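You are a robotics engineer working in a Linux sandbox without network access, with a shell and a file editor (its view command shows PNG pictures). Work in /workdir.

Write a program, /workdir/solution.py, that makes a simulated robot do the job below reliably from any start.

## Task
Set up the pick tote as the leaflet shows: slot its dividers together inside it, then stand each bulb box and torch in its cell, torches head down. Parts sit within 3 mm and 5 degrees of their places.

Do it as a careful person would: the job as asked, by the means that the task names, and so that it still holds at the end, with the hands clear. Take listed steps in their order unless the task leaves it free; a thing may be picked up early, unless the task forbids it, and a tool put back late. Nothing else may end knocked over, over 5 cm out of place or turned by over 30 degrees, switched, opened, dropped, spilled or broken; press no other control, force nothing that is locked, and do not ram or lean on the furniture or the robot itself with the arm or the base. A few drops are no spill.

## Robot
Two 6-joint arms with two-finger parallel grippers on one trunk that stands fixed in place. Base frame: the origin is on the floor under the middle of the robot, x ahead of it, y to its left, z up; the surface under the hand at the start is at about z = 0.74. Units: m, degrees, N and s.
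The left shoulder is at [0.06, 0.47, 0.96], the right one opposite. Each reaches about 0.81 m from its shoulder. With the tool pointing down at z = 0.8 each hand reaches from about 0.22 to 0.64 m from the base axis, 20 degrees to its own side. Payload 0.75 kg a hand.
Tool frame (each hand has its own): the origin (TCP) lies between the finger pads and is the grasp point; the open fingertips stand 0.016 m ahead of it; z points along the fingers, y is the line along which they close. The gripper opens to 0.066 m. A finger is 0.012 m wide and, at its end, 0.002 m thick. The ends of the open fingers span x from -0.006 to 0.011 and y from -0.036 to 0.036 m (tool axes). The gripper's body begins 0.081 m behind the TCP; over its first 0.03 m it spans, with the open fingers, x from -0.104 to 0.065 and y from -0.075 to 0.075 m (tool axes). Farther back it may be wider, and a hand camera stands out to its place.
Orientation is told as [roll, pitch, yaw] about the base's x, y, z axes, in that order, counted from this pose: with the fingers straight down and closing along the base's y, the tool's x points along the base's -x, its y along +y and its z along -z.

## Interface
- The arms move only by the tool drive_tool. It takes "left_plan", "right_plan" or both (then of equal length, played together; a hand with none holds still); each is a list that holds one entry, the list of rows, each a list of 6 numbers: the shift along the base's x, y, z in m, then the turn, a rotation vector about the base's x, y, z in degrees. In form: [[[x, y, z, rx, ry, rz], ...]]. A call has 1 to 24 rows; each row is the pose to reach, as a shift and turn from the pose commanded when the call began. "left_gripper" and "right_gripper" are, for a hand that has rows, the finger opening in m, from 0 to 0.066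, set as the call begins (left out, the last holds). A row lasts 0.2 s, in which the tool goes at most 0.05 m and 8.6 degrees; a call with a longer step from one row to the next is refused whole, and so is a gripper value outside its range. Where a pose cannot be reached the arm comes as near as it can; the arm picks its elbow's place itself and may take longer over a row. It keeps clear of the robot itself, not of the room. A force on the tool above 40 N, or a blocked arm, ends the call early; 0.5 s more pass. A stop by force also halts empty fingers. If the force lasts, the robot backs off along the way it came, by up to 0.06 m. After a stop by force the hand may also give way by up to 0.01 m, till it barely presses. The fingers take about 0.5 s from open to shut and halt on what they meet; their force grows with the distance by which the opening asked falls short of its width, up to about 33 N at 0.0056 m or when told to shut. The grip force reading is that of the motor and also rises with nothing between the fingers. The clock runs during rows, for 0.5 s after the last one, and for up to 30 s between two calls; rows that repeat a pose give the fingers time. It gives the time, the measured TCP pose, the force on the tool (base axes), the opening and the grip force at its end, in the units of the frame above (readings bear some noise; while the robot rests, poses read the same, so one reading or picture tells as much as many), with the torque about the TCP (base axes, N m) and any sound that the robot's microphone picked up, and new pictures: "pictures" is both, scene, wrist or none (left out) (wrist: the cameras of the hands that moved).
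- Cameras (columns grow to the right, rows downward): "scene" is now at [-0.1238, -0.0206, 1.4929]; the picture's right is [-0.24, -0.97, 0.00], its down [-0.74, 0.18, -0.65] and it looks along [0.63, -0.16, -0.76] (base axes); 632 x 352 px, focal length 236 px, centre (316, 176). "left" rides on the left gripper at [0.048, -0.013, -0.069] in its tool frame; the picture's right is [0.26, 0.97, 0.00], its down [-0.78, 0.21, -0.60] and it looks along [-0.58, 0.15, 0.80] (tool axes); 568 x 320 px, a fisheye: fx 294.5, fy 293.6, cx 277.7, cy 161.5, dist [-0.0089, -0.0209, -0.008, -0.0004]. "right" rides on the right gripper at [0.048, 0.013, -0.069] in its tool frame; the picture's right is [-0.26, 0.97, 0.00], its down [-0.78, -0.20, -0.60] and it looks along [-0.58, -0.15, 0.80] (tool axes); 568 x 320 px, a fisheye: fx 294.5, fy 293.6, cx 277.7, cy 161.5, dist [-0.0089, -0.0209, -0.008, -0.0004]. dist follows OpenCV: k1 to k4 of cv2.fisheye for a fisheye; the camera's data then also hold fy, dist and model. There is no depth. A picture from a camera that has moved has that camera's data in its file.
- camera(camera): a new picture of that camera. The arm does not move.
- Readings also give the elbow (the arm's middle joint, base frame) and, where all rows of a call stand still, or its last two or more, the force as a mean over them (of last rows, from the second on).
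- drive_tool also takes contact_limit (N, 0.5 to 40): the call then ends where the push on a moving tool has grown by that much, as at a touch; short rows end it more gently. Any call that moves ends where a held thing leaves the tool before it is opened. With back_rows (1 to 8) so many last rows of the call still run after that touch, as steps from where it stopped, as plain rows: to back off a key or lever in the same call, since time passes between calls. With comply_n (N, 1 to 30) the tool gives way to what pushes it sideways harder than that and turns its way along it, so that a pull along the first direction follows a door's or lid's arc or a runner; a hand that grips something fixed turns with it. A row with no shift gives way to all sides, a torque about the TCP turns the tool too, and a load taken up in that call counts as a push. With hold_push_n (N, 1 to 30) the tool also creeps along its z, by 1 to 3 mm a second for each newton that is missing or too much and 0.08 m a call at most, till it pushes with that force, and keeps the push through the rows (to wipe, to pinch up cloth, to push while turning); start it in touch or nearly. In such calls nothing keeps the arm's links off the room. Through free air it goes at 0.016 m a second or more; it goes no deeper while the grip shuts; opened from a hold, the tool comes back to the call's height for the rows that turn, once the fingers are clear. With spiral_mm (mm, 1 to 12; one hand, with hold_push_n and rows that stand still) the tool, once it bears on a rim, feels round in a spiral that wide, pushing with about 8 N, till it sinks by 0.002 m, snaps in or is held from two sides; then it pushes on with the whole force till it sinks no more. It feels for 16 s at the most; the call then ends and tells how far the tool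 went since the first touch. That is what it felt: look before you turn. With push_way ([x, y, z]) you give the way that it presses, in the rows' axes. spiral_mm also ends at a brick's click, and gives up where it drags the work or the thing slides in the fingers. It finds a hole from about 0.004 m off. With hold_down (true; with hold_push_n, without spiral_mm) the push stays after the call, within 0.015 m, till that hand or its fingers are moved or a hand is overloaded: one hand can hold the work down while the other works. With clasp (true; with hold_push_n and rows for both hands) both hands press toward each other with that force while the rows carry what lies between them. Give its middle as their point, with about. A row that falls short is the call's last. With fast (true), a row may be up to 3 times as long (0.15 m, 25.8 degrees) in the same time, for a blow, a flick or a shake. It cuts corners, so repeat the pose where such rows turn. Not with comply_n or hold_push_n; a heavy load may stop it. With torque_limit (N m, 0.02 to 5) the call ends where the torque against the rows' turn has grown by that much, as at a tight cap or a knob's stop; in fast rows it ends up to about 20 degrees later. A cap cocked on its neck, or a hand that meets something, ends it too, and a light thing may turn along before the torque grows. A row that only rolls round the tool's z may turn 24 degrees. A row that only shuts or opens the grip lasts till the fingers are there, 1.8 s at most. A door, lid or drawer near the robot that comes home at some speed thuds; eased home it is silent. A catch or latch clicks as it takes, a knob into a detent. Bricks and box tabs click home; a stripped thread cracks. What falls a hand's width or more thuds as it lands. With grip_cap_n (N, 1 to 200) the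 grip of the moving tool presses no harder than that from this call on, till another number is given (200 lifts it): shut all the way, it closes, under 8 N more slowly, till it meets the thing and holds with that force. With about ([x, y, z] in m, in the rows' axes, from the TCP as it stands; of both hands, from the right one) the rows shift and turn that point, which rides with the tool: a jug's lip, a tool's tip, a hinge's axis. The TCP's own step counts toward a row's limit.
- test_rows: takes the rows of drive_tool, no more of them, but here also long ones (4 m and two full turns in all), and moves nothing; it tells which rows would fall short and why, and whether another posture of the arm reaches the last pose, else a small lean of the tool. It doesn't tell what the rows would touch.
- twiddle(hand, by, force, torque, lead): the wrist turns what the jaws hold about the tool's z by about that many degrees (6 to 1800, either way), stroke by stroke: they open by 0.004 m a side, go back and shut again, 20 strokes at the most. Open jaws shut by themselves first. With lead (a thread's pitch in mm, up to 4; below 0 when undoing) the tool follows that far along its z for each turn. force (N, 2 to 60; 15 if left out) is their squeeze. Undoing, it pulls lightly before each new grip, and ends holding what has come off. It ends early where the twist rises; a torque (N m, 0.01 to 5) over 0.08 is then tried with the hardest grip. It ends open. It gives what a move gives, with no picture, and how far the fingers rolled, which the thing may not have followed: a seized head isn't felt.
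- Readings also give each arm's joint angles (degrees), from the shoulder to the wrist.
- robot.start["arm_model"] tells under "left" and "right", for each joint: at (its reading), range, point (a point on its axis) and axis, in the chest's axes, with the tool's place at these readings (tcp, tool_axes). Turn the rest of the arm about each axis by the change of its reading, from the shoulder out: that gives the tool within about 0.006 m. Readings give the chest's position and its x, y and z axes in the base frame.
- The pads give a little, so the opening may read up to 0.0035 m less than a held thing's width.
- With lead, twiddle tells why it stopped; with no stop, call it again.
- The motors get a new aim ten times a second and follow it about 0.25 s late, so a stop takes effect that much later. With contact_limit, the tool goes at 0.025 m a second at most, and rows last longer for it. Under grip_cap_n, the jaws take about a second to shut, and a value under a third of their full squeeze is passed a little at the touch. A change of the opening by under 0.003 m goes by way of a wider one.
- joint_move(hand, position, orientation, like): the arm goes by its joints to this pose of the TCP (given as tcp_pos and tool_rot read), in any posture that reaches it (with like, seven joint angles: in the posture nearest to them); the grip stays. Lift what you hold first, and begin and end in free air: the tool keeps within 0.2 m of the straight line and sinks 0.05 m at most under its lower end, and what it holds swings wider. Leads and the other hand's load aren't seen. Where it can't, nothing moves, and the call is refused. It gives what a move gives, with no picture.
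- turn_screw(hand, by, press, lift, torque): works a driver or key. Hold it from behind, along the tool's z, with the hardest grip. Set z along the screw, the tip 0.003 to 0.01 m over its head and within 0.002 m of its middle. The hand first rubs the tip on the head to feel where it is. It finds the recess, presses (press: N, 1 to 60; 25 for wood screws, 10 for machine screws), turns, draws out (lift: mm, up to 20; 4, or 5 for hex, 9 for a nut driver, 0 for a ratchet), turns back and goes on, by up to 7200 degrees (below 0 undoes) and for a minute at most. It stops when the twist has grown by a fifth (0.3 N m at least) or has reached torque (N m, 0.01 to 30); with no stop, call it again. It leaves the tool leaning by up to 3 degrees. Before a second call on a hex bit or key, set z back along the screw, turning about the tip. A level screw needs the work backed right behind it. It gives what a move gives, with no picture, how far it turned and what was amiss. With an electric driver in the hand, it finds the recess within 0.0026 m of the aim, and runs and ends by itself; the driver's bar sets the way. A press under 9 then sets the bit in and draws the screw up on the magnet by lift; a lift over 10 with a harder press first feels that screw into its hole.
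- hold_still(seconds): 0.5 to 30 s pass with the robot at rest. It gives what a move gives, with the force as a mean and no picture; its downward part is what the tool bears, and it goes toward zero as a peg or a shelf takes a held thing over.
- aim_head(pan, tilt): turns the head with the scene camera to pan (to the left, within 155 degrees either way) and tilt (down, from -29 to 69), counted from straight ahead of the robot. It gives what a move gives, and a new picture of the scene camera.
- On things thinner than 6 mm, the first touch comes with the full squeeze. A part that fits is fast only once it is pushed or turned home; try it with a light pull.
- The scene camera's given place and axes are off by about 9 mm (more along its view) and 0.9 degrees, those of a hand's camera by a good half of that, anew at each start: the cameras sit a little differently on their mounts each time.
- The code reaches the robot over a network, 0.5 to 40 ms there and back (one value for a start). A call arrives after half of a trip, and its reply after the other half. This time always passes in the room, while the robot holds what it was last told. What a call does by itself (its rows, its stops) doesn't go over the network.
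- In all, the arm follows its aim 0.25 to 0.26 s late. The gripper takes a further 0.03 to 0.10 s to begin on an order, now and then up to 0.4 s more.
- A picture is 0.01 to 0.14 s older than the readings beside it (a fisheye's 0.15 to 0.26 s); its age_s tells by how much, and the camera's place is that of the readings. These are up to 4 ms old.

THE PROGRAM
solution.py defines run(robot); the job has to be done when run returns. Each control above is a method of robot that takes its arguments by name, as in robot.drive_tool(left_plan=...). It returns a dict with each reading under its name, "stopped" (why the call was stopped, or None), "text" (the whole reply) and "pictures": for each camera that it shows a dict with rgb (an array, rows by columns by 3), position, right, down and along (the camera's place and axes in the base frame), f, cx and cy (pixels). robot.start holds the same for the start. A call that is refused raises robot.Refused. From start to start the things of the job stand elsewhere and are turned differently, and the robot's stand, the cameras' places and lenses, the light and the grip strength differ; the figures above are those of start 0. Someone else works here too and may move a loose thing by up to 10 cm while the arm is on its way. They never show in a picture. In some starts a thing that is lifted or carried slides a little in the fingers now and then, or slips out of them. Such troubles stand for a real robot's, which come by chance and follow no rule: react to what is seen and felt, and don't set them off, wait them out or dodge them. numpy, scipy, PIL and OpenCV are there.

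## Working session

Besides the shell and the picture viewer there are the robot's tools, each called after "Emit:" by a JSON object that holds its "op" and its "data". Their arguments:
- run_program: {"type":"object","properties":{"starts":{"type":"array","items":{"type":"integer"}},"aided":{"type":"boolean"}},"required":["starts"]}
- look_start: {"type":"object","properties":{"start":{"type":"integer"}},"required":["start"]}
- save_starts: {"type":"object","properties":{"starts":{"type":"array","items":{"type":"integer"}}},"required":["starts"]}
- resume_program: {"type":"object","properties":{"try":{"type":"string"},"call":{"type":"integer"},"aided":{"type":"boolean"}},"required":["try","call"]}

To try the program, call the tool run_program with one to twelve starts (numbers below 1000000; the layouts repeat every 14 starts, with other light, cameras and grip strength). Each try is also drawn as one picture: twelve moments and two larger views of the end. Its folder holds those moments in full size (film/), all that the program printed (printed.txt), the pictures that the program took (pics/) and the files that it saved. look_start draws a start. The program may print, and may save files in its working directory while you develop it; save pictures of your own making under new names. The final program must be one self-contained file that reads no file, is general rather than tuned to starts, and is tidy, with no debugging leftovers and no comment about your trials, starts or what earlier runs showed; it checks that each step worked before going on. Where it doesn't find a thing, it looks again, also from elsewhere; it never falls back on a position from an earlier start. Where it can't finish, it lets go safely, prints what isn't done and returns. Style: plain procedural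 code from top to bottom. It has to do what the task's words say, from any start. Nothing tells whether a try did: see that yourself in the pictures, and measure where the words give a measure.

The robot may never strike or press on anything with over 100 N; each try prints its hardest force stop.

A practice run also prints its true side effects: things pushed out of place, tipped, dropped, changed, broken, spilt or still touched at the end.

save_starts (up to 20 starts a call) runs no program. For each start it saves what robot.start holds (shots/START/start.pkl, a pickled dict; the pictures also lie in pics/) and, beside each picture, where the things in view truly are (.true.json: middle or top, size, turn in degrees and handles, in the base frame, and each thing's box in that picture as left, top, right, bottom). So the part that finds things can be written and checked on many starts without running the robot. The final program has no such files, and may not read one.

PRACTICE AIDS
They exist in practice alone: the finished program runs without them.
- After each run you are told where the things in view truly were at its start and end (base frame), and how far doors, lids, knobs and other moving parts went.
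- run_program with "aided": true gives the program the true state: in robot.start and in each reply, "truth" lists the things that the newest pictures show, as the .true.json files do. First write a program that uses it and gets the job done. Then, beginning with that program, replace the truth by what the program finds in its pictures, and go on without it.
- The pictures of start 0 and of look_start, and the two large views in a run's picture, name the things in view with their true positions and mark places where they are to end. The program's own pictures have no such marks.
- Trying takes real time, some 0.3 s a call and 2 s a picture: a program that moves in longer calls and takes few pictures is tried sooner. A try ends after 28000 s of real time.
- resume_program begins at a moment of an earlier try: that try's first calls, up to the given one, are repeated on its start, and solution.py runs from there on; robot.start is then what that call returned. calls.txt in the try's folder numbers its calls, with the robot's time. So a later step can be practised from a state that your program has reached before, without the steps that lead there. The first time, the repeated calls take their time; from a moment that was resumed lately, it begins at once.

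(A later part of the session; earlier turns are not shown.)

```bash
cd /workdir; cat m/j_handle.py
```

```text
# ---------------------------------------------------------------- keeping track of things

def doubt_about(pivot, pose, *sigmas):
    """The covariance of a pose, from deviations along and about the axes of another pose."""
    axes, lever = pivot[:3, :3], pose[:3, 3] - pivot[:3, 3]
    slopes = np.block([[axes, np.cross(axes.T, lever).T], [np.zeros((3, 3)), axes]])
    return slopes @ spread(*sigmas) @ slopes.T


def best_match(thing, views, things, root, reach=36):
    """The pose near a thing's own that puts most of its edges on edges in the views. root is a square root of its doubt."""
    edges = [expected_edges(view, [thing], things) for view in views]
    found = np.vstack([np.minimum(edge_profiles(view, e, reach)[1] / (0.6 * e["contrast"][:, None]), 1) for view, e in zip(views, edges)])
    slopes = np.vstack([edge_slopes(view, e, thing["pose"][:3, 3]) for view, e in zip(views, edges)]) @ root
    steps, rows = 1.2 * RANDOM.normal(size=(2000, 6)), np.arange(len(found))
    if not len(rows):
        return thing["pose"]
    for width, jitter in ((7, 0.5), (3, 0.15)):
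        near = cv2.blur(cv2.dilate(found, np.ones((1, width))), (width, 1))
        steps = anneal(lambda steps: near[rows, np.clip(steps @ slopes.T + reach + 0.5, 0, 2 * reach).astype(int)].mean(1)
                       - 0.004 * (steps * steps).sum(1), steps, jitter * np.eye(6), 7, 20, 12)[0][None]
    return nudge(thing["pose"], root @ steps[0])


def track(thing, views, things, doubt):
    """Fits a thing anew: close to where it was, or, where that fits clearly better, anywhere within its doubt.

    Returns the share of its edges that agree, or None if too few of them are in view.
    """
    prior, root = thing["pose"], np.linalg.cholesky(doubt)
    best, merit, share, seen = prior, -1, 0, 0
    for attempt in range(6):
        if attempt > 1:
            thing["pose"] = prior if attempt == 2 else nudge(prior, root @ RANDOM.normal(size=6))
            thing["pose"] = best_match(thing, views, things, root)
        if attempt == 0:
            agree, expected, _ = fit_edges(thing, views, [thing], things, doubt / 36, (3, 2, 2))
        else:
            agree, expected, _ = fit_edges(thing, views, [thing], things, doubt, (12, 7, 4, 2, 2) if attempt == 1 else (6, 3, 2, 2), prior)
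        print("      track", thing["colour"], "%d/%d" % (agree, expected), (offset(thing["pose"], prior) * U).round(1))  #DBG
        value = agree / (expected + 5) - 0.015 * length(np.linalg.solve(root, offset(thing["pose"], prior))) - 0.025 * (attempt > 0)
        if value > merit:
            best, merit, share, seen = thing["pose"], value, agree / (expected + 5), expected
        if seen < 20 or (attempt and share > (0.85 if attempt == 1 else 0.65)):
            break
    thing["pose"] = best if share > 0.3 and seen >= 20 else prior
    return share if seen >= 20 else None


def is_gone(thing, view, things):
    """Whether a view shows the bare table or board where a box or torch should be."""
    shape, eye = thing["shape"], view["pose"][:3, 3]
    coloured = AGREEMENT[shape["point_tints"], LOOKS.index(thing["colour"])] > 0
    points, normals = carried(thing["pose"], shape["points"][coloured]), shape["normals"][coloured] @ thing["pose"][:3, :3].T
    rays = unit(points - eye)
    seen = (cast(things, eye, rays)[0] > length(points - eye) - 0.003) & (rays @ view["pose"][:3, 2] > 0.3)
    area = (seen * np.maximum(-(rays * normals).sum(1), 0) * shape["patch"]) @ sample(view["looks"], project(view, points))
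    own, bare = area[LOOKS.index(thing["colour"])], area[LOOKS.index("wood")] + area[LOOKS.index("grey")]
    return bare > 0.0005 and bare > 3 * own


def find_again(thing, views, things):
    """Checks that a resting thing is about where it was, and corrects its pose."""
    prior = thing["pose"]
    centre = prior @ shift(z=HEIGHT[thing["kind"]] / 2)
    if thing["kind"] in DIVIDERS:
        fit = track(thing, views, things, doubt_about(centre, prior, 0.6, 2, 1, 1, 2, 0.6))
        return fit is None or fit > 0.3
    upright_fit = lean(prior) < 1 and track(thing, views, things, spread(3, 3, 0.3, 0.05, 0.05, 5)) or 0
    if upright_fit < 0.6:
        upright, thing["pose"] = thing["pose"], prior
        fit = track(thing, views, things, doubt_about(centre, prior, 3, 3, 3, 3, 3, 5))
        if fit is None or max(fit, upright_fit) < 0.3:
            return fit is None
        if fit < upright_fit + 0.1:
            thing["pose"] = upright
        else:
            sharpen(thing, views, things, spread(1, 1, 1, 1, 1, 2))
    return not is_gone(thing, views[-1], things)


def move_tote(things, pose):
    """Puts the tote at a level pose, and what stands in it along with it."""
    tote = of_kind(things, "tote")[0]
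    motion = shift(*pose[:2, 3], BOARD_Z) @ spin("z", heading(pose)) @ inverse(tote["pose"])
    for thing in things:
        if thing is tote or thing["placed"]:
            thing["pose"] = motion @ thing["pose"]


def follow_tote(view, things, play=1.0, reaches=(5, 3, 2)):
    """The tote stands loose, so it is measured anew in every view. Returns False if it is clearly not where it was."""
    tote, seen = of_kind(things, "tote")[0], dict(view)
    targets = [tote] + [thing for thing in of_kind(things, *DIVIDERS) if thing["placed"]]
    doubt = doubt_about(tote["pose"], view["pose"], 1.2 * play, 1.2 * play, 0.2, 0.05, 0.05, 0.6 * play)
    agree, expected, _ = fit_edges(seen, [seen], targets, things, doubt, reaches)
    print("   tote %d/%d" % (agree, expected), (offset(view["pose"] @ inverse(seen["pose"]) @ tote["pose"], of_kind(things, "board")[0]["pose"] @ shift(TOTE_AHEAD)) * U).round(1))  #DBG
    if agree > max(30, 0.5 * expected):
        move_tote(things, view["pose"] @ inverse(seen["pose"]) @ tote["pose"])
    return expected < 60 or agree > 0.4 * expected


def sliding_doubt(arm):
    """How a load may slide between the pads. A divider stays upright in the hand, so it slides mostly along its height."""
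    pads, pose = tool_pose(arm) @ shift(*PAD), arm["load"]["pose"]
    if arm["load"]["kind"] in ITEMS:
        return doubt_about(pads, pose, 2.5, 0.6, 3, 1, 4, 1)
    return doubt_about(shift(*(pads - pose)[:3, 3]) @ pose, pose, 0.4, 1, 3, 3, 0.8, 0.8)


def look(arm, things):
    """Takes a picture from the hand, and from it corrects where the hand, its load and the tote are."""
    view = raw_view(arm)
    mask_fingers(view, camera_mount(arm["hand"], arm["calibration"]), arm["opening"])
    classify(view, arm["neutral"])
    place_view(arm, view)
    dbg_state(arm, view, things)  #DBG
    if holds(arm):
        track(arm["load"], [view], things, sliding_doubt(arm))
        arm["in_hand"] = inverse(tool_pose(arm)) @ arm["load"]["pose"]
    anchor(arm, view, things)
    view["shows_tote"] = follow_tote(view, things)
    arm["fix"] = view["pose"] @ inverse(camera_pose(arm["hand"], arm["joints"], arm["calibration"]))
    take_reply(arm, arm["reply"])
    dbg_show(view, things)  #DBG
    return view


def glance(arm, head):
    """A new picture from the head, which has not moved since it took the view head."""
    view = dict(head_view(arm["robot"].camera(camera="scene")["pictures"]["scene"]), pose=head["pose"])
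    classify(view, head["neutral"])
    return view


# ---------------------------------------------------------------- picking up and putting down

def spans(arm, thing):
    """Whether the closed fingers stand as far apart as they do on this thing."""
    return max(THICKNESS[thing["kind"]] - 0.007, 0.0008) < arm["opening"] < THICKNESS[thing["kind"]] + 0.017


def holds(arm):
    return arm["load"] is not None and spans(arm, arm["load"])


def widest_opening(things, thing, tool, width=None):
    """The widest opening with which the fingers get to and from this pose past the other things."""
    room, way = height_map(without(things, thing)), tool @ shift(z=np.linspace(0, -BACK_OFF, 5))
    openings = (THICKNESS[thing["kind"]] if width is None else width) + np.array(FINGER_PLAY)
    return next((opening for opening in openings if not touches(room, way, finger_points(opening), 3).any()), openings[-1])


def squared(thing, in_hand, opening):
    """How a thing sits once the closing fingers have centred it and, as far as their opening tells, turned it flat between them."""
    side = np.abs(in_hand[1, :2]).argmax()
    across = in_hand[:3, side] * np.sign(in_hand[1, side])
    if thing["kind"] == "torch":
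        across = unit(np.array([0, 1, 0]) - in_hand[1, 2] * in_hand[:3, 2])
    turn = np.cross(across, [0, 1, 0]) * ramp(opening - THICKNESS[thing["kind"]], 0.006, 0.0015)
    held = shift(*(in_hand[:3, 3] + in_hand[:3, 2] * ((PAD - in_hand[:3, 3]) @ in_hand[:3, 2])))
    return shift(y=-held[1, 3]) @ nudge(held, np.r_[0, 0, 0, turn]) @ inverse(held) @ in_hand


def travel_over(arm, things, tool, **options):
    return travel(arm, things, np.clip(joints_for(arm["hand"], tool, arm["calibration"]), LOWEST, HIGHEST), **options)


def reach_for(plan, things, head):
    """Brings the open fingers to a thing, by sight. Returns None, or what went wrong."""
    arm, thing, grip = plan["arm"], plan["thing"], plan["grip"]
    fingers = arm["hand"] + "_gripper"
    travel_over(arm, things, thing["pose"] @ grip @ shift(z=-BACK_OFF), **{fingers: WIDE_OPEN})
    views, overview = [look(arm, things)], glance(arm, head)
    for item in of_kind(things, *ITEMS):
        item["astray"] = is_gone(item, overview, things) or is_gone(item, views[0], things)
    if any(item["astray"] for item in things):
        return "something was moved"
    for back in (BACK_OFF, 0.025):
        if not find_again(thing, views, things):
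            thing["astray"] = True
            return "it is not where it was"
        tool, width = thing["pose"] @ grip, THICKNESS[thing["kind"]] if plan["way"] is None else DRAG_OPENING - FINGER_PLAY[0]
        if not np.isfinite(tool_costs(arm, height_map(without(things, thing)), width, tool[None])[0]):
            return "the way to it is blocked"
        glide(arm, tool @ shift(z=-back), 0.25, **{fingers: widest_opening(things, thing, tool, width)})
        if back == BACK_OFF:
            views.append(look(arm, things))
    settle(arm, tool @ shift(z=-back), PAD[None], 0.0015)
    glide(arm, tool, 0.15, free=plan["way"] is None)
    if plan["way"] is None:
        settle(arm, tool, PAD[None], 0.0015, 3)
    return None


def drag(plan, things):
    """Presses the fingertips lightly on a thing and draws it along."""
    arm, thing = plan["arm"], plan["thing"]
    start = thing["pose"] @ plan["grip"]
    end = shift(*plan["way"]) @ start
    corners = [start, shift(z=-DRAG_DEPTH) @ start, shift(z=-DRAG_DEPTH) @ end, shift(z=0.015) @ end, end @ shift(z=-BACK_OFF)]
    follow(arm, np.vstack([straight(arm, a, b) for a, b in zip(corners, corners[1:])]), 0.12, free=False)
    set_fingers(arm, WIDE_OPEN)
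    thing["pose"] = shift(*plan["way"]) @ thing["pose"]
    thing["astray"] = not find_again(thing, [look(arm, things)], things)


def pick(plan, things):
    """Grips and lifts the thing between the fingers. Returns None, or what went wrong."""
    arm, thing = plan["arm"], plan["thing"]
    opening = min(arm["opening"], WIDE_OPEN)
    set_fingers(arm, 0)
    print("   gripped", arm["opening"], arm["reply"][arm["hand"] + "_gripper_force"], (offset(tool_pose(arm), thing["pose"] @ plan["grip"]) * U).round(1))  #DBG
    if not spans(arm, thing):
        let_go(arm, opening)
        thing["astray"] = True
        return "the fingers missed it"
    arm["load"], thing["placed"] = thing, False
    arm["in_hand"] = squared(thing, inverse(tool_pose(arm)) @ thing["pose"], arm["opening"])
    glide(arm, shift(z=0.025) @ tool_pose(arm), 0.15, free=False)
    rise(arm, things)
    look(arm, things)
    return None if holds(arm) else "it slipped out"


def let_go(arm, opening):
    """Opens the fingers and draws them back along themselves."""
    arm["load"] = None
    set_fingers(arm, opening)
    glide(arm, tool_pose(arm) @ shift(z=-BACK_OFF), 0.2, free=False)


def tool_for(arm, base, place, height=0.0):
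    """The tool pose that has the load at a height over a place, given in the frame of the thing base."""
    return shift(z=height) @ base["pose"] @ place @ inverse(arm["in_hand"])


def load_miss(arm, tool):
    """How far each corner of the load is from where this tool pose has it."""
    corners = carried(arm["in_hand"], arm["load"]["shape"]["corners"])
    return carried(tool_pose(arm), corners) - carried(tool, corners)


def can_put(arm, base, place):
    """Whether the hand still holds its load, and can take it down to a place as it sits in the fingers now."""
    return holds(arm) and all(joint_room(joints_to(arm, tool_for(arm, base, place, height))) > -3 for height in (0, 0.057))


def steer(arm, things, base, place, height, tolerance):
    """Brings the load to a height over a place, by sight."""
    for _ in range(4):
        if not can_put(arm, base, place):
            break
        settle(arm, tool_for(arm, base, place, height), carried(arm["in_hand"], arm["load"]["shape"]["corners"]), 0.8 * tolerance)
        look(arm, things)
        miss = length(load_miss(arm, tool_for(arm, base, place, height)) * SIDEWAYS_FIRST).max()
        print("    steer", (offset(arm["load"]["pose"], shift(z=height) @ base["pose"] @ place) * U).round(1), "%.1f" % (1e3 * miss))  #DBG
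        if miss < tolerance:
            break


def lower(arm, things, base, place):
    """Lowers the load in stages to just over a place. Returns False if it caught on something or slipped out."""
    slotted = arm["load"]["kind"] in DIVIDERS
    glide(arm, tool_for(arm, base, place, 0.057), 0.25)
    steer(arm, things, base, place, 0.056, 0.0014 if slotted else 0.003)
    for height in (0.04, 0.0035):
        if not can_put(arm, base, place) or glide(arm, tool_for(arm, base, place, height), 0.1, free=not slotted):
            return False
        look(arm, things)
        print("    lowered", height, (offset(arm["load"]["pose"], shift(z=height) @ base["pose"] @ place) * U).round(1), arm["reply"][arm["hand"] + "_contact_force"])  #DBG
        if load_miss(arm, tool_for(arm, base, place, height))[:, 2].max() > 0.005:
            return False
    if not slotted and length(load_miss(arm, tool_for(arm, base, place, height)) * SIDEWAYS_FIRST).max() > 0.0018:
        steer(arm, things, base, place, height, 0.0018)
    return can_put(arm, base, place)


def put(arm, things, base, place):
    """Sets the load down at a place in the frame of the thing base. Returns None, or what went wrong."""
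    thing = arm["load"]
    travel_over(arm, things, tool_for(arm, base, place))
    if not look(arm, things)["shows_tote"] and base["kind"] == "tote":
        return "the tote was moved"
    if not any(can_put(arm, base, place) and lower(arm, things, base, place) for _ in range(4)):
        return "it doesn't go in" if can_put(arm, base, place) else "its place is out of reach" if holds(arm) else "it slipped out"
    for again in range(3):
        if again:
            glide(arm, tool_for(arm, base, place, 0.004), 0.1, free=False)
        glide(arm, tool_for(arm, base, place, -0.0015), 0.08, free=False)
        print("    down", (offset(thing["pose"], base["pose"] @ place) * U).round(1))  #DBG
        if thing["kind"] in DIVIDERS or length(load_miss(arm, tool_for(arm, base, place)).mean(0)[:2]) < 0.0015:
            break
    opening = widest_opening(things, thing, tool_pose(arm))
    thing["pose"], thing["placed"] = base["pose"] @ place, base["kind"] == "tote"
    let_go(arm, opening)
    thing["astray"] = not find_again(thing, [look(arm, things)], things)
    return "it is not where it was put" if thing["astray"] else None
```

```bash
cd /workdir; cat m/k_task.py
```

```text
# ---------------------------------------------------------------- the job

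ORDER = DIVIDERS + ITEMS
MOST_MOVES = 60
NAMES = dict(long="long divider", short="short divider", box="{} bulb box", torch="{} torch")
SWEEP = [(x, y, 0.78) for y in (-0.45, -0.2, 0.05, 0.3, 0.5) for x in (0.33, 0.56)]


def name_of(thing):
    return NAMES[thing["kind"]].format(thing["colour"])


def make_way(arms, arm, things):
    for other in without(arms, arm):
        park(other, things)


def survey(arms):
    """Finds the kit and calibrates both arms against it. Returns the things and the views, the head's first, or None."""
    for pan, tilt in ((0, 48), (0, 56), (-20, 48), (20, 48), (0, 40)):
        found = find_kit(arms[0]["robot"].aim_head(pan=pan, tilt=tilt)["pictures"]["scene"])
        if found:
            things, views = found[0] + find_surroundings(found[1], found[0]), [found[1]]
            for arm in arms:
                make_way(arms, arm, things)
                views += calibrate_arm(arm, things) or [None]
            if all(views):
                return things, views
            make_way(arms, None, things)
    return None


def look_at(arms, things, point, earlier, distance=0.2):
    """A hand's view of a point, from a direction that the earlier views don't have; none if no hand gets there."""
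    seen_from = [unit(point - view["pose"][:3, 3]) for view in earlier if view["lens"] is not None and cropped(view, point, 0.03)]
    others, best = [thing for thing in obstacles(things, None) if not inside([thing], point[None], -0.01)[0]], None
    for arm, reach in itertools.product(arms, (distance, distance + 0.07, distance + 0.15)):
        joints, ways = viewpoints(arm, things, point, reach)
        if len(joints):
            novelty = np.min([length(ways - way) for way in seen_from + [-UP, UP]], 0)
            merits = (np.minimum(novelty, 0.6) - 3 * reach - 0.001 * np.abs(joints - arm["joints"]).max(1)
                      - (cast(others, point, -ways)[0] < reach))
            if best is None or merits.max() > best[0]:
                best = merits.max(), arm, joints[merits.argmax()]
    if best is None:
        return []
    _, arm, joints = best
    make_way(arms, arm, things)
    travel(arm, things, joints, **{arm["hand"] + "_gripper": WIDE_OPEN})
    return [look(arm, things)]


def locate(item, arms, things, head):
    """Searches for a box or torch: from the head, round its last place, then all over the table. Adds it to things if found."""
    make_way(arms, None, things)
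    views = [glance(arms[0], head)]
    for points in ([], [] if item["pose"] is None else [middle(item)] * 2, SWEEP):
        for point in points:
            views += look_at(arms, things, np.array(point), views, 0.28)
        if search_item(item, views, things):
            for _ in range(2):
                views += look_at(arms, things + [item], middle(item), views)
            if search_item(item, views, things):
                things.append(item)
                return True
    return False


def find_tote(arms, things, head):
    """Searches for the tote round its last place, with the head camera."""
    view, tote = glance(arms[0], head), of_kind(things, "tote")[0]
    patches = scene_patches([tote] + [thing for thing in things if thing["placed"]], view["pose"][:3, 3])
    to_tote = inverse(tote["pose"])
    patches.update(points=carried(to_tote, patches["points"]), normals=patches["normals"] @ to_tote[:3, :3].T)
    x, y = tote["pose"][:2, 3, None] + np.arange(-0.12, 0.13, 0.02)
    move_tote(things, search_flat(view, patches, BOARD_Z, x, y, heading(tote["pose"]) + np.arange(-30, 31, 15))[0])
    follow_tote(view, things, 5, (3, 2, 2))


def misfit(thing, things):
    """How far a thing is from the nearest of its places, as a share of what is allowed."""
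    shares = [9.0]
    for goal in goal_poses(things, thing):
        error = inverse(goal) @ thing["pose"]
        period = dict(long=180, short=180, box=90, torch=1e-6)[thing["kind"]]
        turn = abs((heading(error) + period / 2) % period - period / 2)
        centre = error[:3, 3] + (error[:3, 2] - UP) * HEIGHT[thing["kind"]] / 2
        shares.append(max(length(centre) / 0.003, np.hypot(turn, lean(error)) / 5))
    return min(shares)


def set_down(plan, things, head):
    """Puts the load in its place, or else on the way there. Returns None, or what went wrong last."""
    arm, trouble = plan["arm"], "there is no room to put it down"
    for _ in range(5):
        target = plan_put(arm, things, plan) if holds(arm) else None
        if target is None:
            break
        base = of_kind(things, "tote" if target[1] else "board")[0]
        trouble = put(arm, things, base, inverse(base["pose"]) @ target[0])
        if arm["load"] is None:
            return trouble
        print("  put:", trouble)  #DBG
        if trouble == "the tote was moved":
            before = base["pose"]
            find_tote([arm], things, head)
            plan["poses"][0] = base["pose"] @ inverse(before) @ plan["poses"][0]
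        elif trouble == "it doesn't go in":
            plan["values"][target[2]] = np.inf
    return trouble


def empty_hand(arm, things):
    """After a failure: lowers what the hand still holds onto what lies under it, and lets go."""
    thing = arm["load"]
    if thing is None:
        return
    thing["astray"] = True
    if holds(arm):
        room = height_map(without(things, thing))
        drop = depth_under(room, carried(thing["pose"], thing["shape"]["corners"]), 0).max()
        glide(arm, shift(z=drop) @ tool_pose(arm), 0.15, free=False)
        let_go(arm, widest_opening(things, thing, tool_pose(arm)))
    arm["load"] = None


def move(plan, arms, things, head):
    """Carries out a plan, and checks where the thing has come to rest."""
    arm, thing = plan["arm"], plan["thing"]
    print("PLAN", name_of(thing), thing["pose"][:3, 3], "lean %d" % lean(thing["pose"]), arm["hand"], "cost %.1f tilt %d" % (plan["cost"], 180 - lean(thing["pose"] @ plan["grip"])), "slant %.2f" % (thing["pose"] @ plan["grip"])[2, 1], plan["way"])  #DBG
    make_way(arms, arm, things)
    trouble = reach_for(plan, things, head)
    if plan["way"] is not None:
        thing["drags"] += 1
        if not trouble:
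            drag(plan, things)
        return
    trouble = trouble or pick(plan, things) or set_down(plan, things, head)
    empty_hand(arm, things)
    print("DONE", trouble, thing["placed"], "misfit %.2f" % misfit(thing, things))  #DBG
    if trouble:
        print(f"The {name_of(thing)}: {trouble}.")
        thing["grudge"] = thing["grudge"] + np.zeros((len(arms), len(GRIPS[thing["kind"]])))
        thing["grudge"][plan["choice"]] += 0.7
    if thing["placed"] and misfit(thing, things) > 0.75:
        thing["placed"] = False


def inspect_tote(arms, things):
    """Looks at the tote from several sides, and marks the parts that are not in their places."""
    tote, views = of_kind(things, "tote")[0], []
    for y in (0.04, -0.04, 0.0):
        before = tote["pose"]
        new = look_at(arms, things, carried(tote["pose"], np.array([[0, y, 0.09]]))[0], views, 0.25)
        views = [dict(view, pose=tote["pose"] @ inverse(before) @ view["pose"]) for view in views] + new
    for thing in [thing for thing in things if thing["placed"]]:
        thing["astray"] = not find_again(thing, views, things)
        print("CHECK", name_of(thing), thing["astray"], "misfit %.2f" % misfit(thing, things))  #DBG
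        thing["placed"] = not thing["astray"] and misfit(thing, things) < 0.9


def set_up_tote(arms, things, parts, head):
    searches = 0
    for _ in range(MOST_MOVES):
        for item in of_kind(parts, *ITEMS):
            if item["astray"] and searches < 20:
                searches, item["placed"], things[:] = searches + 1, False, without(things, item)
                item["astray"] = not locate(item, arms, things, head)
        if all(part["placed"] for part in parts):
            inspect_tote(arms, things)
        kinds = [kind for kind in ORDER if not all(part["placed"] for part in of_kind(parts, kind))]
        if not kinds:
            return
        groups = [[thing for thing in of_kind(things, kind) if not thing["placed"]] for kind in (kinds[:1] if kinds[0] in DIVIDERS else kinds)]
        plan = next(filter(None, (next_move(arms, things, waiting) for waiting in groups if waiting)), None)
        if plan is not None:
            move(plan, arms, things, head)
        elif searches >= 20 or not any(item["astray"] for item in of_kind(parts, *ITEMS)):
            return


def run(robot):
    arms = [make_arm(robot, hand) for hand in HANDS]
    for arm in arms:
        take_aim(arm, PARKED.astype(float))
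    set_fingers(arms[0], 0); print("EMPTY", arms[0]["opening"])  #DBG
    scene = survey(arms)
    if scene is None:
        print("Nothing is done: the kit was not found, or the arms could not be calibrated against it.")
        return
    things, views = scene
    items = make_items()
    find_items(items, views, things)
    parts = of_kind(things, *DIVIDERS) + items
    try:
        set_up_tote(arms, things, parts, views[0])
    except robot.Refused as refusal:
        print("The robot refused a move:", refusal)
    for arm in arms:
        empty_hand(arm, things)
        park(arm, things)
    undone = [name_of(part) for part in parts if not part["placed"]]
    print("Not in place: " + ", ".join(undone) + "." if undone else "The tote is set up.")
```

```bash
cd /workdir; cat m/f_motion.py; cat dev.py; cat dbg.py; cat lg.sh; cat st.py
```

```text
# ---------------------------------------------------------------- moving the arms

WIDE_OPEN = 0.066
SIDEWAYS_FIRST = np.array([1, 1, 0.35])
FRICTION = np.array([0.33, 0.75, 0.4, 0.15, 0.15, 0.3])


def make_arm(robot, hand):
    """aim is what the motors were told; the joints come to rest at aim + sag + trim - friction * way."""
    arm = dict(robot=robot, hand=hand, calibration=NOMINAL, doubt=np.diag(DOUBT ** 2), sights=[], mounts=[],
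               fix=np.eye(4), aim=None, aim_known=False, margin=40, load=None, in_hand=None,
               servo=np.c_[np.zeros(6), FRICTION], servo_doubt=np.tile(np.diag([0.15, 0.12]) ** 2, (6, 1, 1)))
    take_reply(arm, robot.start)
    return arm


def take_reply(arm, reply):
    arm["reply"] = reply
    arm["joints"] = joints_for(arm["hand"], read_tool(arm["hand"], reply))
    arm["opening"] = reply[arm["hand"] + "_grip_width"]
    if arm["load"] is not None:
        arm["load"]["pose"] = tool_pose(arm) @ arm["in_hand"]


def tool_pose(arm):
    return arm["fix"] @ arm_poses(arm["hand"], arm["joints"], arm["calibration"])[2]


def joints_to(arm, tool):
    return joints_for(arm["hand"], inverse(arm["fix"]) @ tool, arm["calibration"])


def sag(joints):
    """Degrees by which the soft joints give way under the arm's weight."""
    _, upper, elbow, roll, pitch, _ = np.radians(np.moveaxis(joints, -1, 0))
    sin, cos = np.sin(upper + elbow), np.cos(upper + elbow)
    at_elbow = 3.3 * sin + 0.59 * (sin * np.cos(pitch) + cos * np.sin(pitch) * np.cos(roll))
    return np.stack([0 * sin, 0.16 * (at_elbow + 5.79 * np.sin(upper + 0.196)), 0.2 * at_elbow,
                     -0.62 * sin * np.sin(pitch) * np.sin(roll),
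                     0.59 * (cos * np.sin(pitch) + sin * np.cos(pitch) * np.cos(roll)), 0 * sin], -1)


def lag(arm, joints, way):
    """Reading less aim, once the joints have come to rest after moving this way."""
    return sag(joints) + arm["servo"][:, 0] - arm["servo"][:, 1] * way


def learn_lag(arm, way):
    for j in np.nonzero(np.abs(way) > 0.99)[0]:
        terms, doubt = np.array([1, -way[j]]), arm["servo_doubt"][j] + np.diag([0.05, 0.02]) ** 2
        surprise = (arm["joints"] - arm["aim"] - lag(arm, arm["joints"], way))[j]
        gain = doubt @ terms / (terms @ doubt @ terms + 0.17 ** 2)
        arm["servo"][j] += gain * np.clip(surprise, -0.6, 0.6)
        arm["servo_doubt"][j] = doubt - np.outer(gain, terms @ doubt)


def step_sizes(hand, path):
    """Each step of a path of joints, as a share of the longest that a row may be."""
    tools = arm_poses(hand, path)[2]
    steps = offset(tools[1:], tools[:-1])
    return np.maximum(length(steps[:, :3]) / 0.05, np.degrees(length(steps[:, 3:])) / 8.6)


def refined(path, pieces):
    return np.vstack([np.linspace(a, b, n + 1)[1:] for a, b, n in zip(path, path[1:], pieces)])


def timed(hand, corners, speed):
    """Rows along a path of joints that set off and arrive gently; speed is a share of the top speed."""
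    path = np.vstack([corners[:1], refined(corners, np.abs(np.diff(corners, axis=0)).max(1).astype(int) // 3 + 1)])
    covered = np.r_[0, np.cumsum(step_sizes(hand, path) + 1e-6)] / speed
    full = int(np.ceil(max(covered[-1] - 1.4, 0)))
    shares = np.cumsum([0.5] + [1] * full + [0.55, 0.25, 0.1] if covered[-1] > 0.7 else [0.75, 0.25])
    return np.stack([np.interp(shares / shares[-1] * covered[-1], covered, column) for column in path.T], 1)


def send(arm, aims, **options):
    """Plays motor aims as rows. Returns why the robot stopped early, or None."""
    hand = arm["hand"]
    for _ in range(3):
        aims = np.vstack([arm["aim"], aims])
        aims = refined(aims, (step_sizes(hand, aims) / 0.93).astype(int) + 1)
    for rows in np.array_split(aims, (len(aims) + 23) // 24):
        steps = offset(arm_poses(hand, rows)[2], arm_poses(hand, arm["aim"])[2])
        steps[:, 3:] = np.degrees(steps[:, 3:])
        take_reply(arm, arm["robot"].drive_tool(**{hand + "_plan": [steps.tolist()]}, **options))
        arm["aim"] = rows[-1]
        stopped = arm["reply"]["stopped"] or ("fell short" if np.abs(arm["joints"] - arm["aim"])[:5].max() > 7 else None)
        if stopped:
            print("   STOP", hand, stopped, arm["aim"], arm["joints"], arm["reply"]["text"][-300:])  #DBG
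            arm["aim"], arm["aim_known"] = arm["joints"] - lag(arm, arm["joints"], 0), False
            return stopped
    return None


def follow(arm, corners, speed=0.6, free=True, **options):
    """Takes the joints through these corners, allowing for sag and friction. free says that nothing is touched."""
    path = timed(arm["hand"], np.vstack([arm["joints"], corners]), speed)
    trailing, aims = arm["joints"], []
    for joints in path:
        trailing = np.clip(trailing, joints - 0.1, joints + 0.1)
        way = (joints - trailing) / 0.1
        aims.append(joints - lag(arm, joints, way))
    stopped = send(arm, aims + aims[-1:], **options)
    dbg_servo(arm, path, way, speed, free, stopped)  #DBG
    if free and not stopped and arm["aim_known"]:
        learn_lag(arm, way)
    return stopped


def straight(arm, start, goal):
    """Joints along a straight line between two tool poses."""
    step = offset(goal, start)
    count = int(length(step[:3]) / 0.012 + length(step[3:]) / 0.08) + 1
    return np.clip(joints_to(arm, nudge(start, np.outer(np.arange(1, count + 1) / count, step))), LOWEST - 6, HIGHEST + 4)


def glide(arm, goal, speed=0.3, **options):
    return follow(arm, straight(arm, tool_pose(arm), goal), speed, **options)


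def settle(arm, goal, points, tolerance, tries=5):
    """Corrects the arm till these points, given in the tool frame, are where the goal has them."""
    for _ in range(tries):
        miss = length((carried(goal, points) - carried(tool_pose(arm), points)) * SIDEWAYS_FIRST).max()
        print("      settle %.2f" % (miss * 1000), (joints_to(arm, goal) - arm["joints"]).round(2))  #DBG
        if miss < tolerance or glide(arm, goal, 0.15):
            break


def set_fingers(arm, opening, **options):
    return send(arm, [arm["aim"]] * 3, **{arm["hand"] + "_gripper": float(opening)}, **options)


def take_aim(arm, joints):
    """Goes by the joints to a pose in free air, which also makes the motors' aim known."""
    tool = arm_poses(arm["hand"], joints)[2]
    turn = Rotation.from_matrix((tool @ TOOL_DOWN)[:3, :3]).as_euler("xyz", degrees=True)
    signs = np.where([1, 0, 0, 1, 0, 1], -SIDE[arm["hand"]], 1)
    take_reply(arm, arm["robot"].joint_move(hand=arm["hand"], position=tool[:3, 3].tolist(), orientation=turn.tolist(),
                                            like=np.insert(joints * signs, 2, 0).tolist()))
    arm["aim"], arm["aim_known"] = joints, not arm["reply"]["stopped"]


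def way_up(room, arm, joints):
    """Joints that take the tool straight up from here till the hand and its load are clear of everything."""
    tool, path = arm["fix"] @ arm_poses(arm["hand"], joints, arm["calibration"])[2], [joints]
    for rise in np.arange(0.015, 0.3, 0.015):
        if path_is_free(room, arm, np.array(path[-1:])):
            return np.array(path + [np.clip(joints_to(arm, shift(z=rise + 0.01) @ tool), LOWEST, HIGHEST)])
        path.append(np.clip(joints_to(arm, shift(z=rise) @ tool), LOWEST, HIGHEST))


def way_across(room, arm, start, goal):
    """Corners of a free path between two clear postures, by way of a higher one where the direct path is blocked."""
    middle = (start + goal) / 2
    higher = [middle + [0, -back, bend, 0, 0, 0] for back in (6, 12, 20, 30, 45) for bend in (0, back / 2, back)]
    detours = [[]] + [[via] for via in higher]
    detours += [[np.r_[start[0], via[1:3], start[3:]], np.r_[goal[0], via[1:3], goal[3:]]] for via in higher]
    for detour in detours + [[np.r_[end[0], PARKED[1:3], end[3:]] for end in (start, goal)]]:
        corners = np.clip([start, *detour, goal], LOWEST - 6, HIGHEST + 4)
        if path_is_free(room, arm, refined(corners, [24] * len(corners))):
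            break
    return corners


def airspace(arm, things):
    """The room for long moves, which stay higher than any loose thing can be, wherever it is."""
    return {0: np.maximum(height_map(without(things, arm["load"]))[0], BOARD_Z + HEIGHT["torch"])}


def rise(arm, things):
    rising = way_up(airspace(arm, things), arm, arm["joints"])
    stopped = follow(arm, rising, 0.35) if len(rising) > 2 else None
    if not arm["aim_known"]:
        take_aim(arm, arm["joints"] - lag(arm, arm["joints"], 0))
    return stopped


def travel(arm, things, goal, **options):
    """Up, and across to the lowest clear pose over the goal's joints."""
    stopped, room = rise(arm, things), airspace(arm, things)
    arm["fix"] = np.eye(4)
    corners = way_across(room, arm, way_up(room, arm, arm["joints"])[-1], way_up(room, arm, goal)[-1])
    return stopped or follow(arm, corners, 0.75 if arm["load"] is None else 0.55, **options)


PARKED = np.array([0, -28, 108, 0, 85, 0])


def park(arm, things):
    if np.abs(arm["joints"] - PARKED).max() > 8:
        travel(arm, things, PARKED)
import build,pickle,json,time,sys,os
open('/workdir/_lib.py','w').write(build.source())
from _lib import *
import _lib as L
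np.set_printoptions(precision=2,suppress=True,linewidth=190)
def grid(ims,cols,out='view/a.png'):
    h=max(i.shape[0] for i in ims);w=max(i.shape[1] for i in ims)
    ims=[cv2.copyMakeBorder(i,0,h-i.shape[0],0,w-i.shape[1],0) for i in ims]
    while len(ims)%cols: ims.append(np.zeros_like(ims[0]))
    cv2.imwrite(out,np.vstack([np.hstack(ims[i:i+cols]) for i in range(0,len(ims),cols)]))
CALS=pickle.load(open('/workdir/cal.pkl','rb'))
def oldcal(s,h):
    x=CALS[s,h]; return np.r_[x[:6],x[24:30],x[6:9]/1000,np.radians(x[9:12]),x[30:33]/1000,np.radians(x[33:35]),0,x[35:37]/1000]
def oldview(s,h,r):
    v=make_view(r['pictures'][h]); v['joints']=joints_for(h,read_tool(h,r)); v['pose']=camera_pose(h,v['joints'],oldcal(s,h)); v['hand']=h; v['w']=r[h+'_grip_width']
    mask_fingers(v,camera_mount(h,oldcal(s,h)),v['w']); return v
def truth(s): return json.load(open(f'/workdir/shots/{s%14}/pics/000_scene.true.json'))['things']
NAMES={'candle bulb box':('box','blue'),'oven bulb box':('box','orange'),'fridge bulb box':('box','purple'),'red pocket torch':('torch','red'),'green pocket torch':('torch','green')}
def true_kit(s):
    b=[t for t in truth(s) if t['name']=='tote kit board'][0]['centre']; B=shift(b[0],b[1],BOARD_Z)
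    return [make_thing('table',table_shape(),B),make_thing('board',board_shape(),B),make_thing('tote',tote_shape(),B@shift(TOTE_AHEAD))]+[make_thing(k,long_shape() if k=='long' else short_shape(),B@shift(x,y)) for k,x,y in STANDS]
def true_items(s):
    out=[]
    for t in truth(s):
        if t['name'] in NAMES:
            k,c=NAMES[t['name']]; P=shift(*t['centre'])@spin('z',t['yaw'])@shift(z=-HEIGHT[k]/2)
            out.append(dict(make_thing(k,(box_shape if k=='box' else torch_shape)(c),P,c),tilt=t['tilt'],centre=np.array(t['centre']),yaw=t['yaw']))
    return out
import glob,io,contextlib
def survey(s):
    log=pickle.load(open(sorted(glob.glob(f'/workdir/runs/01[12]_start{s}/log.pkl'))[-1],'rb'))
    K=make_kit(log['kit']); sv=log['sv']; sv['image']=sv['image'].astype(np.float32); classify(sv,neutral_colour(board_colour(sv,K))); V=[sv]
    for h in HANDS:
        for v in log[h]['views']: v['image']=v['image'].astype(np.float32); classify(v,log[h]['neutral']); V.append(v)
    return log,K,V
def compare(s,K,items):
    M=true_kit(s)[1]['pose']@inverse(K[1]['pose']); out=[]
    for t in true_items(s):
        c=[(length(carried(M,middle(i)[None])[0]-t['centre']),i) for i in items if i['colour']==t['colour'] and i['pose'] is not None]
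        if not c: out.append(t['colour']+' MISSING'); continue
        d,i=min(c,key=lambda a:a[0]); dy=((heading(M@i['pose'])-t['yaw']+45)%90-45) if t['kind']=='box' and t['tilt']<3 else 0
        out.append('%s %.0fmm t%d/%d y%d f%.1f'%(t['colour'][:3],d*1e3,t['tilt'],lean(i['pose']),dy,i.get('fit',0)))
    return out
def found_things(s):
    k=pickle.load(open(f'/workdir/view/k{s}.pkl','rb')); K=make_kit(k[1][2]); SH=dict(leaflet=leaflet_shape,gun=tape_gun_shape,feeder=feeder_shape)
    return K+[make_thing(kk,SH[kk]() if kk in SH else (box_shape if kk=='box' else torch_shape)(c),P,c) for kk,c,P in k[7:]]
_SH={}
def shape_of(k,c):
    if (k,c) not in _SH:
        _SH[k,c]=(box_shape if k=='box' else torch_shape)(c) if k in('box','torch') else dict(table=table_shape,board=board_shape,tote=tote_shape,long=long_shape,short=short_shape,leaflet=leaflet_shape,gun=tape_gun_shape,feeder=feeder_shape)[k]()
    return _SH[k,c]
def state(run,n):
    r,s=run.split('_'); fs=sorted(glob.glob('/workdir/runs/%03d_start%s/st/*.pkl'%(int(r),s))); d=pickle.load(open(fs[n-1 if n>0 else n],'rb'))
    things=[dict(t,drags=0,shape=shape_of(t['kind'],t['colour'])) for t in d['things']]; arm=d['arm']; arm['load']=things[d['load'][0]] if d['load'] else None
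    v=d['view']; v['image']=v['image'].astype(np.float32); classify(v,arm['neutral']); return arm,v,things
def nstates(run):
    r,s=run.split('_'); return len(glob.glob('/workdir/runs/%03d_start%s/st/*.pkl'%(int(r),s)))
def servo_log(run):
    out=[]
    with open(run+'/servo.pkl','rb') as f:
        while f.peek(): out.append(pickle.load(f))
    return out
def draw(view,things,targets=None,s=2,gamma=0.7):
    im=cv2.resize((255*(np.clip(view['image'],0,255)/255)**gamma).astype(np.uint8)[...,::-1],None,fx=s,fy=s,interpolation=cv2.INTER_CUBIC)
    e=expected_edges(view,targets or things,things); off,w=find_edges(view,e,2)
    for u,o,ww in zip(e['pixels'],off,w): cv2.circle(im,tuple(((u+0.5)*s-0.5).round().astype(int).tolist()),1,(0,255,0) if ww>0 and abs(o)<0.9 else (0,0,255),-1)
    return im
import builtins,pickle,time,os
if os.path.exists('solution.py') and 'runs' in os.getcwd():
    _log=open('dbg.txt','w',buffering=1)
    def print(*a,**k): builtins.print(*a,file=_log,**k)
np.set_printoptions(precision=2,suppress=True,linewidth=190)
U=np.array([1e3,1e3,1e3,57.3,57.3,57.3])
def slim(v): return {k:(v[k].astype(np.float16) if k=='image' else v[k]) for k in v if k not in('looks','depth')}
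_N=[0]
def dbg_state(arm,view,things):
    _N[0]+=1; print('  look',_N[0],arm['hand'],'t=%.0f'%arm['reply']['time_s'],arm['joints'].round(0),'w %.4f'%arm['opening'])
    if 'runs' not in os.getcwd(): return
    os.makedirs('st',exist_ok=True)
    pickle.dump(dict(view=dict(slim(view),image=view['image'].round().astype(np.uint8)),arm={k:arm[k] for k in arm if k not in('robot','reply','load')},load=[i for i,t in enumerate(things) if t is arm['load']],things=[{k:t[k] for k in t if k not in('shape','views')} for t in things]),open('st/%03d.pkl'%_N[0],'wb'))
def dbg_show(view,things):
    if 'runs' in os.getcwd(): cv2.imwrite('st/%03d.jpg'%_N[0],draw(view,things,[t for t in things if t['kind']!='table'],s=2))
def dbg_servo(arm,path,way,speed,free,stopped):
    if 'runs' in os.getcwd():
        with open('servo.pkl','ab') as f: pickle.dump(dict(hand=arm['hand'],path=path,way=way,speed=speed,free=free,stopped=stopped,aim=arm['aim'],joints=arm['joints'],known=arm['aim_known'],servo=arm['servo'].copy(),load=arm['load'] and arm['load']['kind']),f)
#!/bin/bash
# lg.sh RUNDIR : short log
grep -v "search\|anchor .*True\|settle\|track\|^kit\|^leaflet\|^gun\|^feeder\|^fingers" $1/dbg.txt | cut -c1-${2:-150}
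import sys,cv2,glob,numpy as np,os
# st.py RUN_START:n,n,n ... : montage of overlays
if os.path.exists('/workdir/view/a.png'): os.remove('/workdir/view/a.png')
ims=[]
for a in sys.argv[1:]:
    r,ns=a.split(':'); run='/workdir/runs/%03d_start%s'%(int(r.split('_')[0]),r.split('_')[1]); fs=sorted(glob.glob(run+'/st/*.jpg'))
    for n in map(int,ns.split(',')):
        f=fs[n] if n<0 else '%s/st/%03d.jpg'%(run,n); im=cv2.imread(f); cv2.putText(im,r+':'+f[-7:-4],(10,40),0,1.3,(0,255,255),3); ims.append(im)
cols=1 if len(ims)==1 else 2 if len(ims)<=6 else 3
s={1:1,2:0.6,3:0.45}[cols]
ims=[cv2.resize(i,None,fx=s,fy=s,interpolation=cv2.INTER_AREA) for i in ims]
while len(ims)%cols: ims.append(ims[0]*0)
cv2.imwrite('/workdir/view/a.png',np.vstack([np.hstack(ims[i:i+cols]) for i in range(0,len(ims),cols)]))
```

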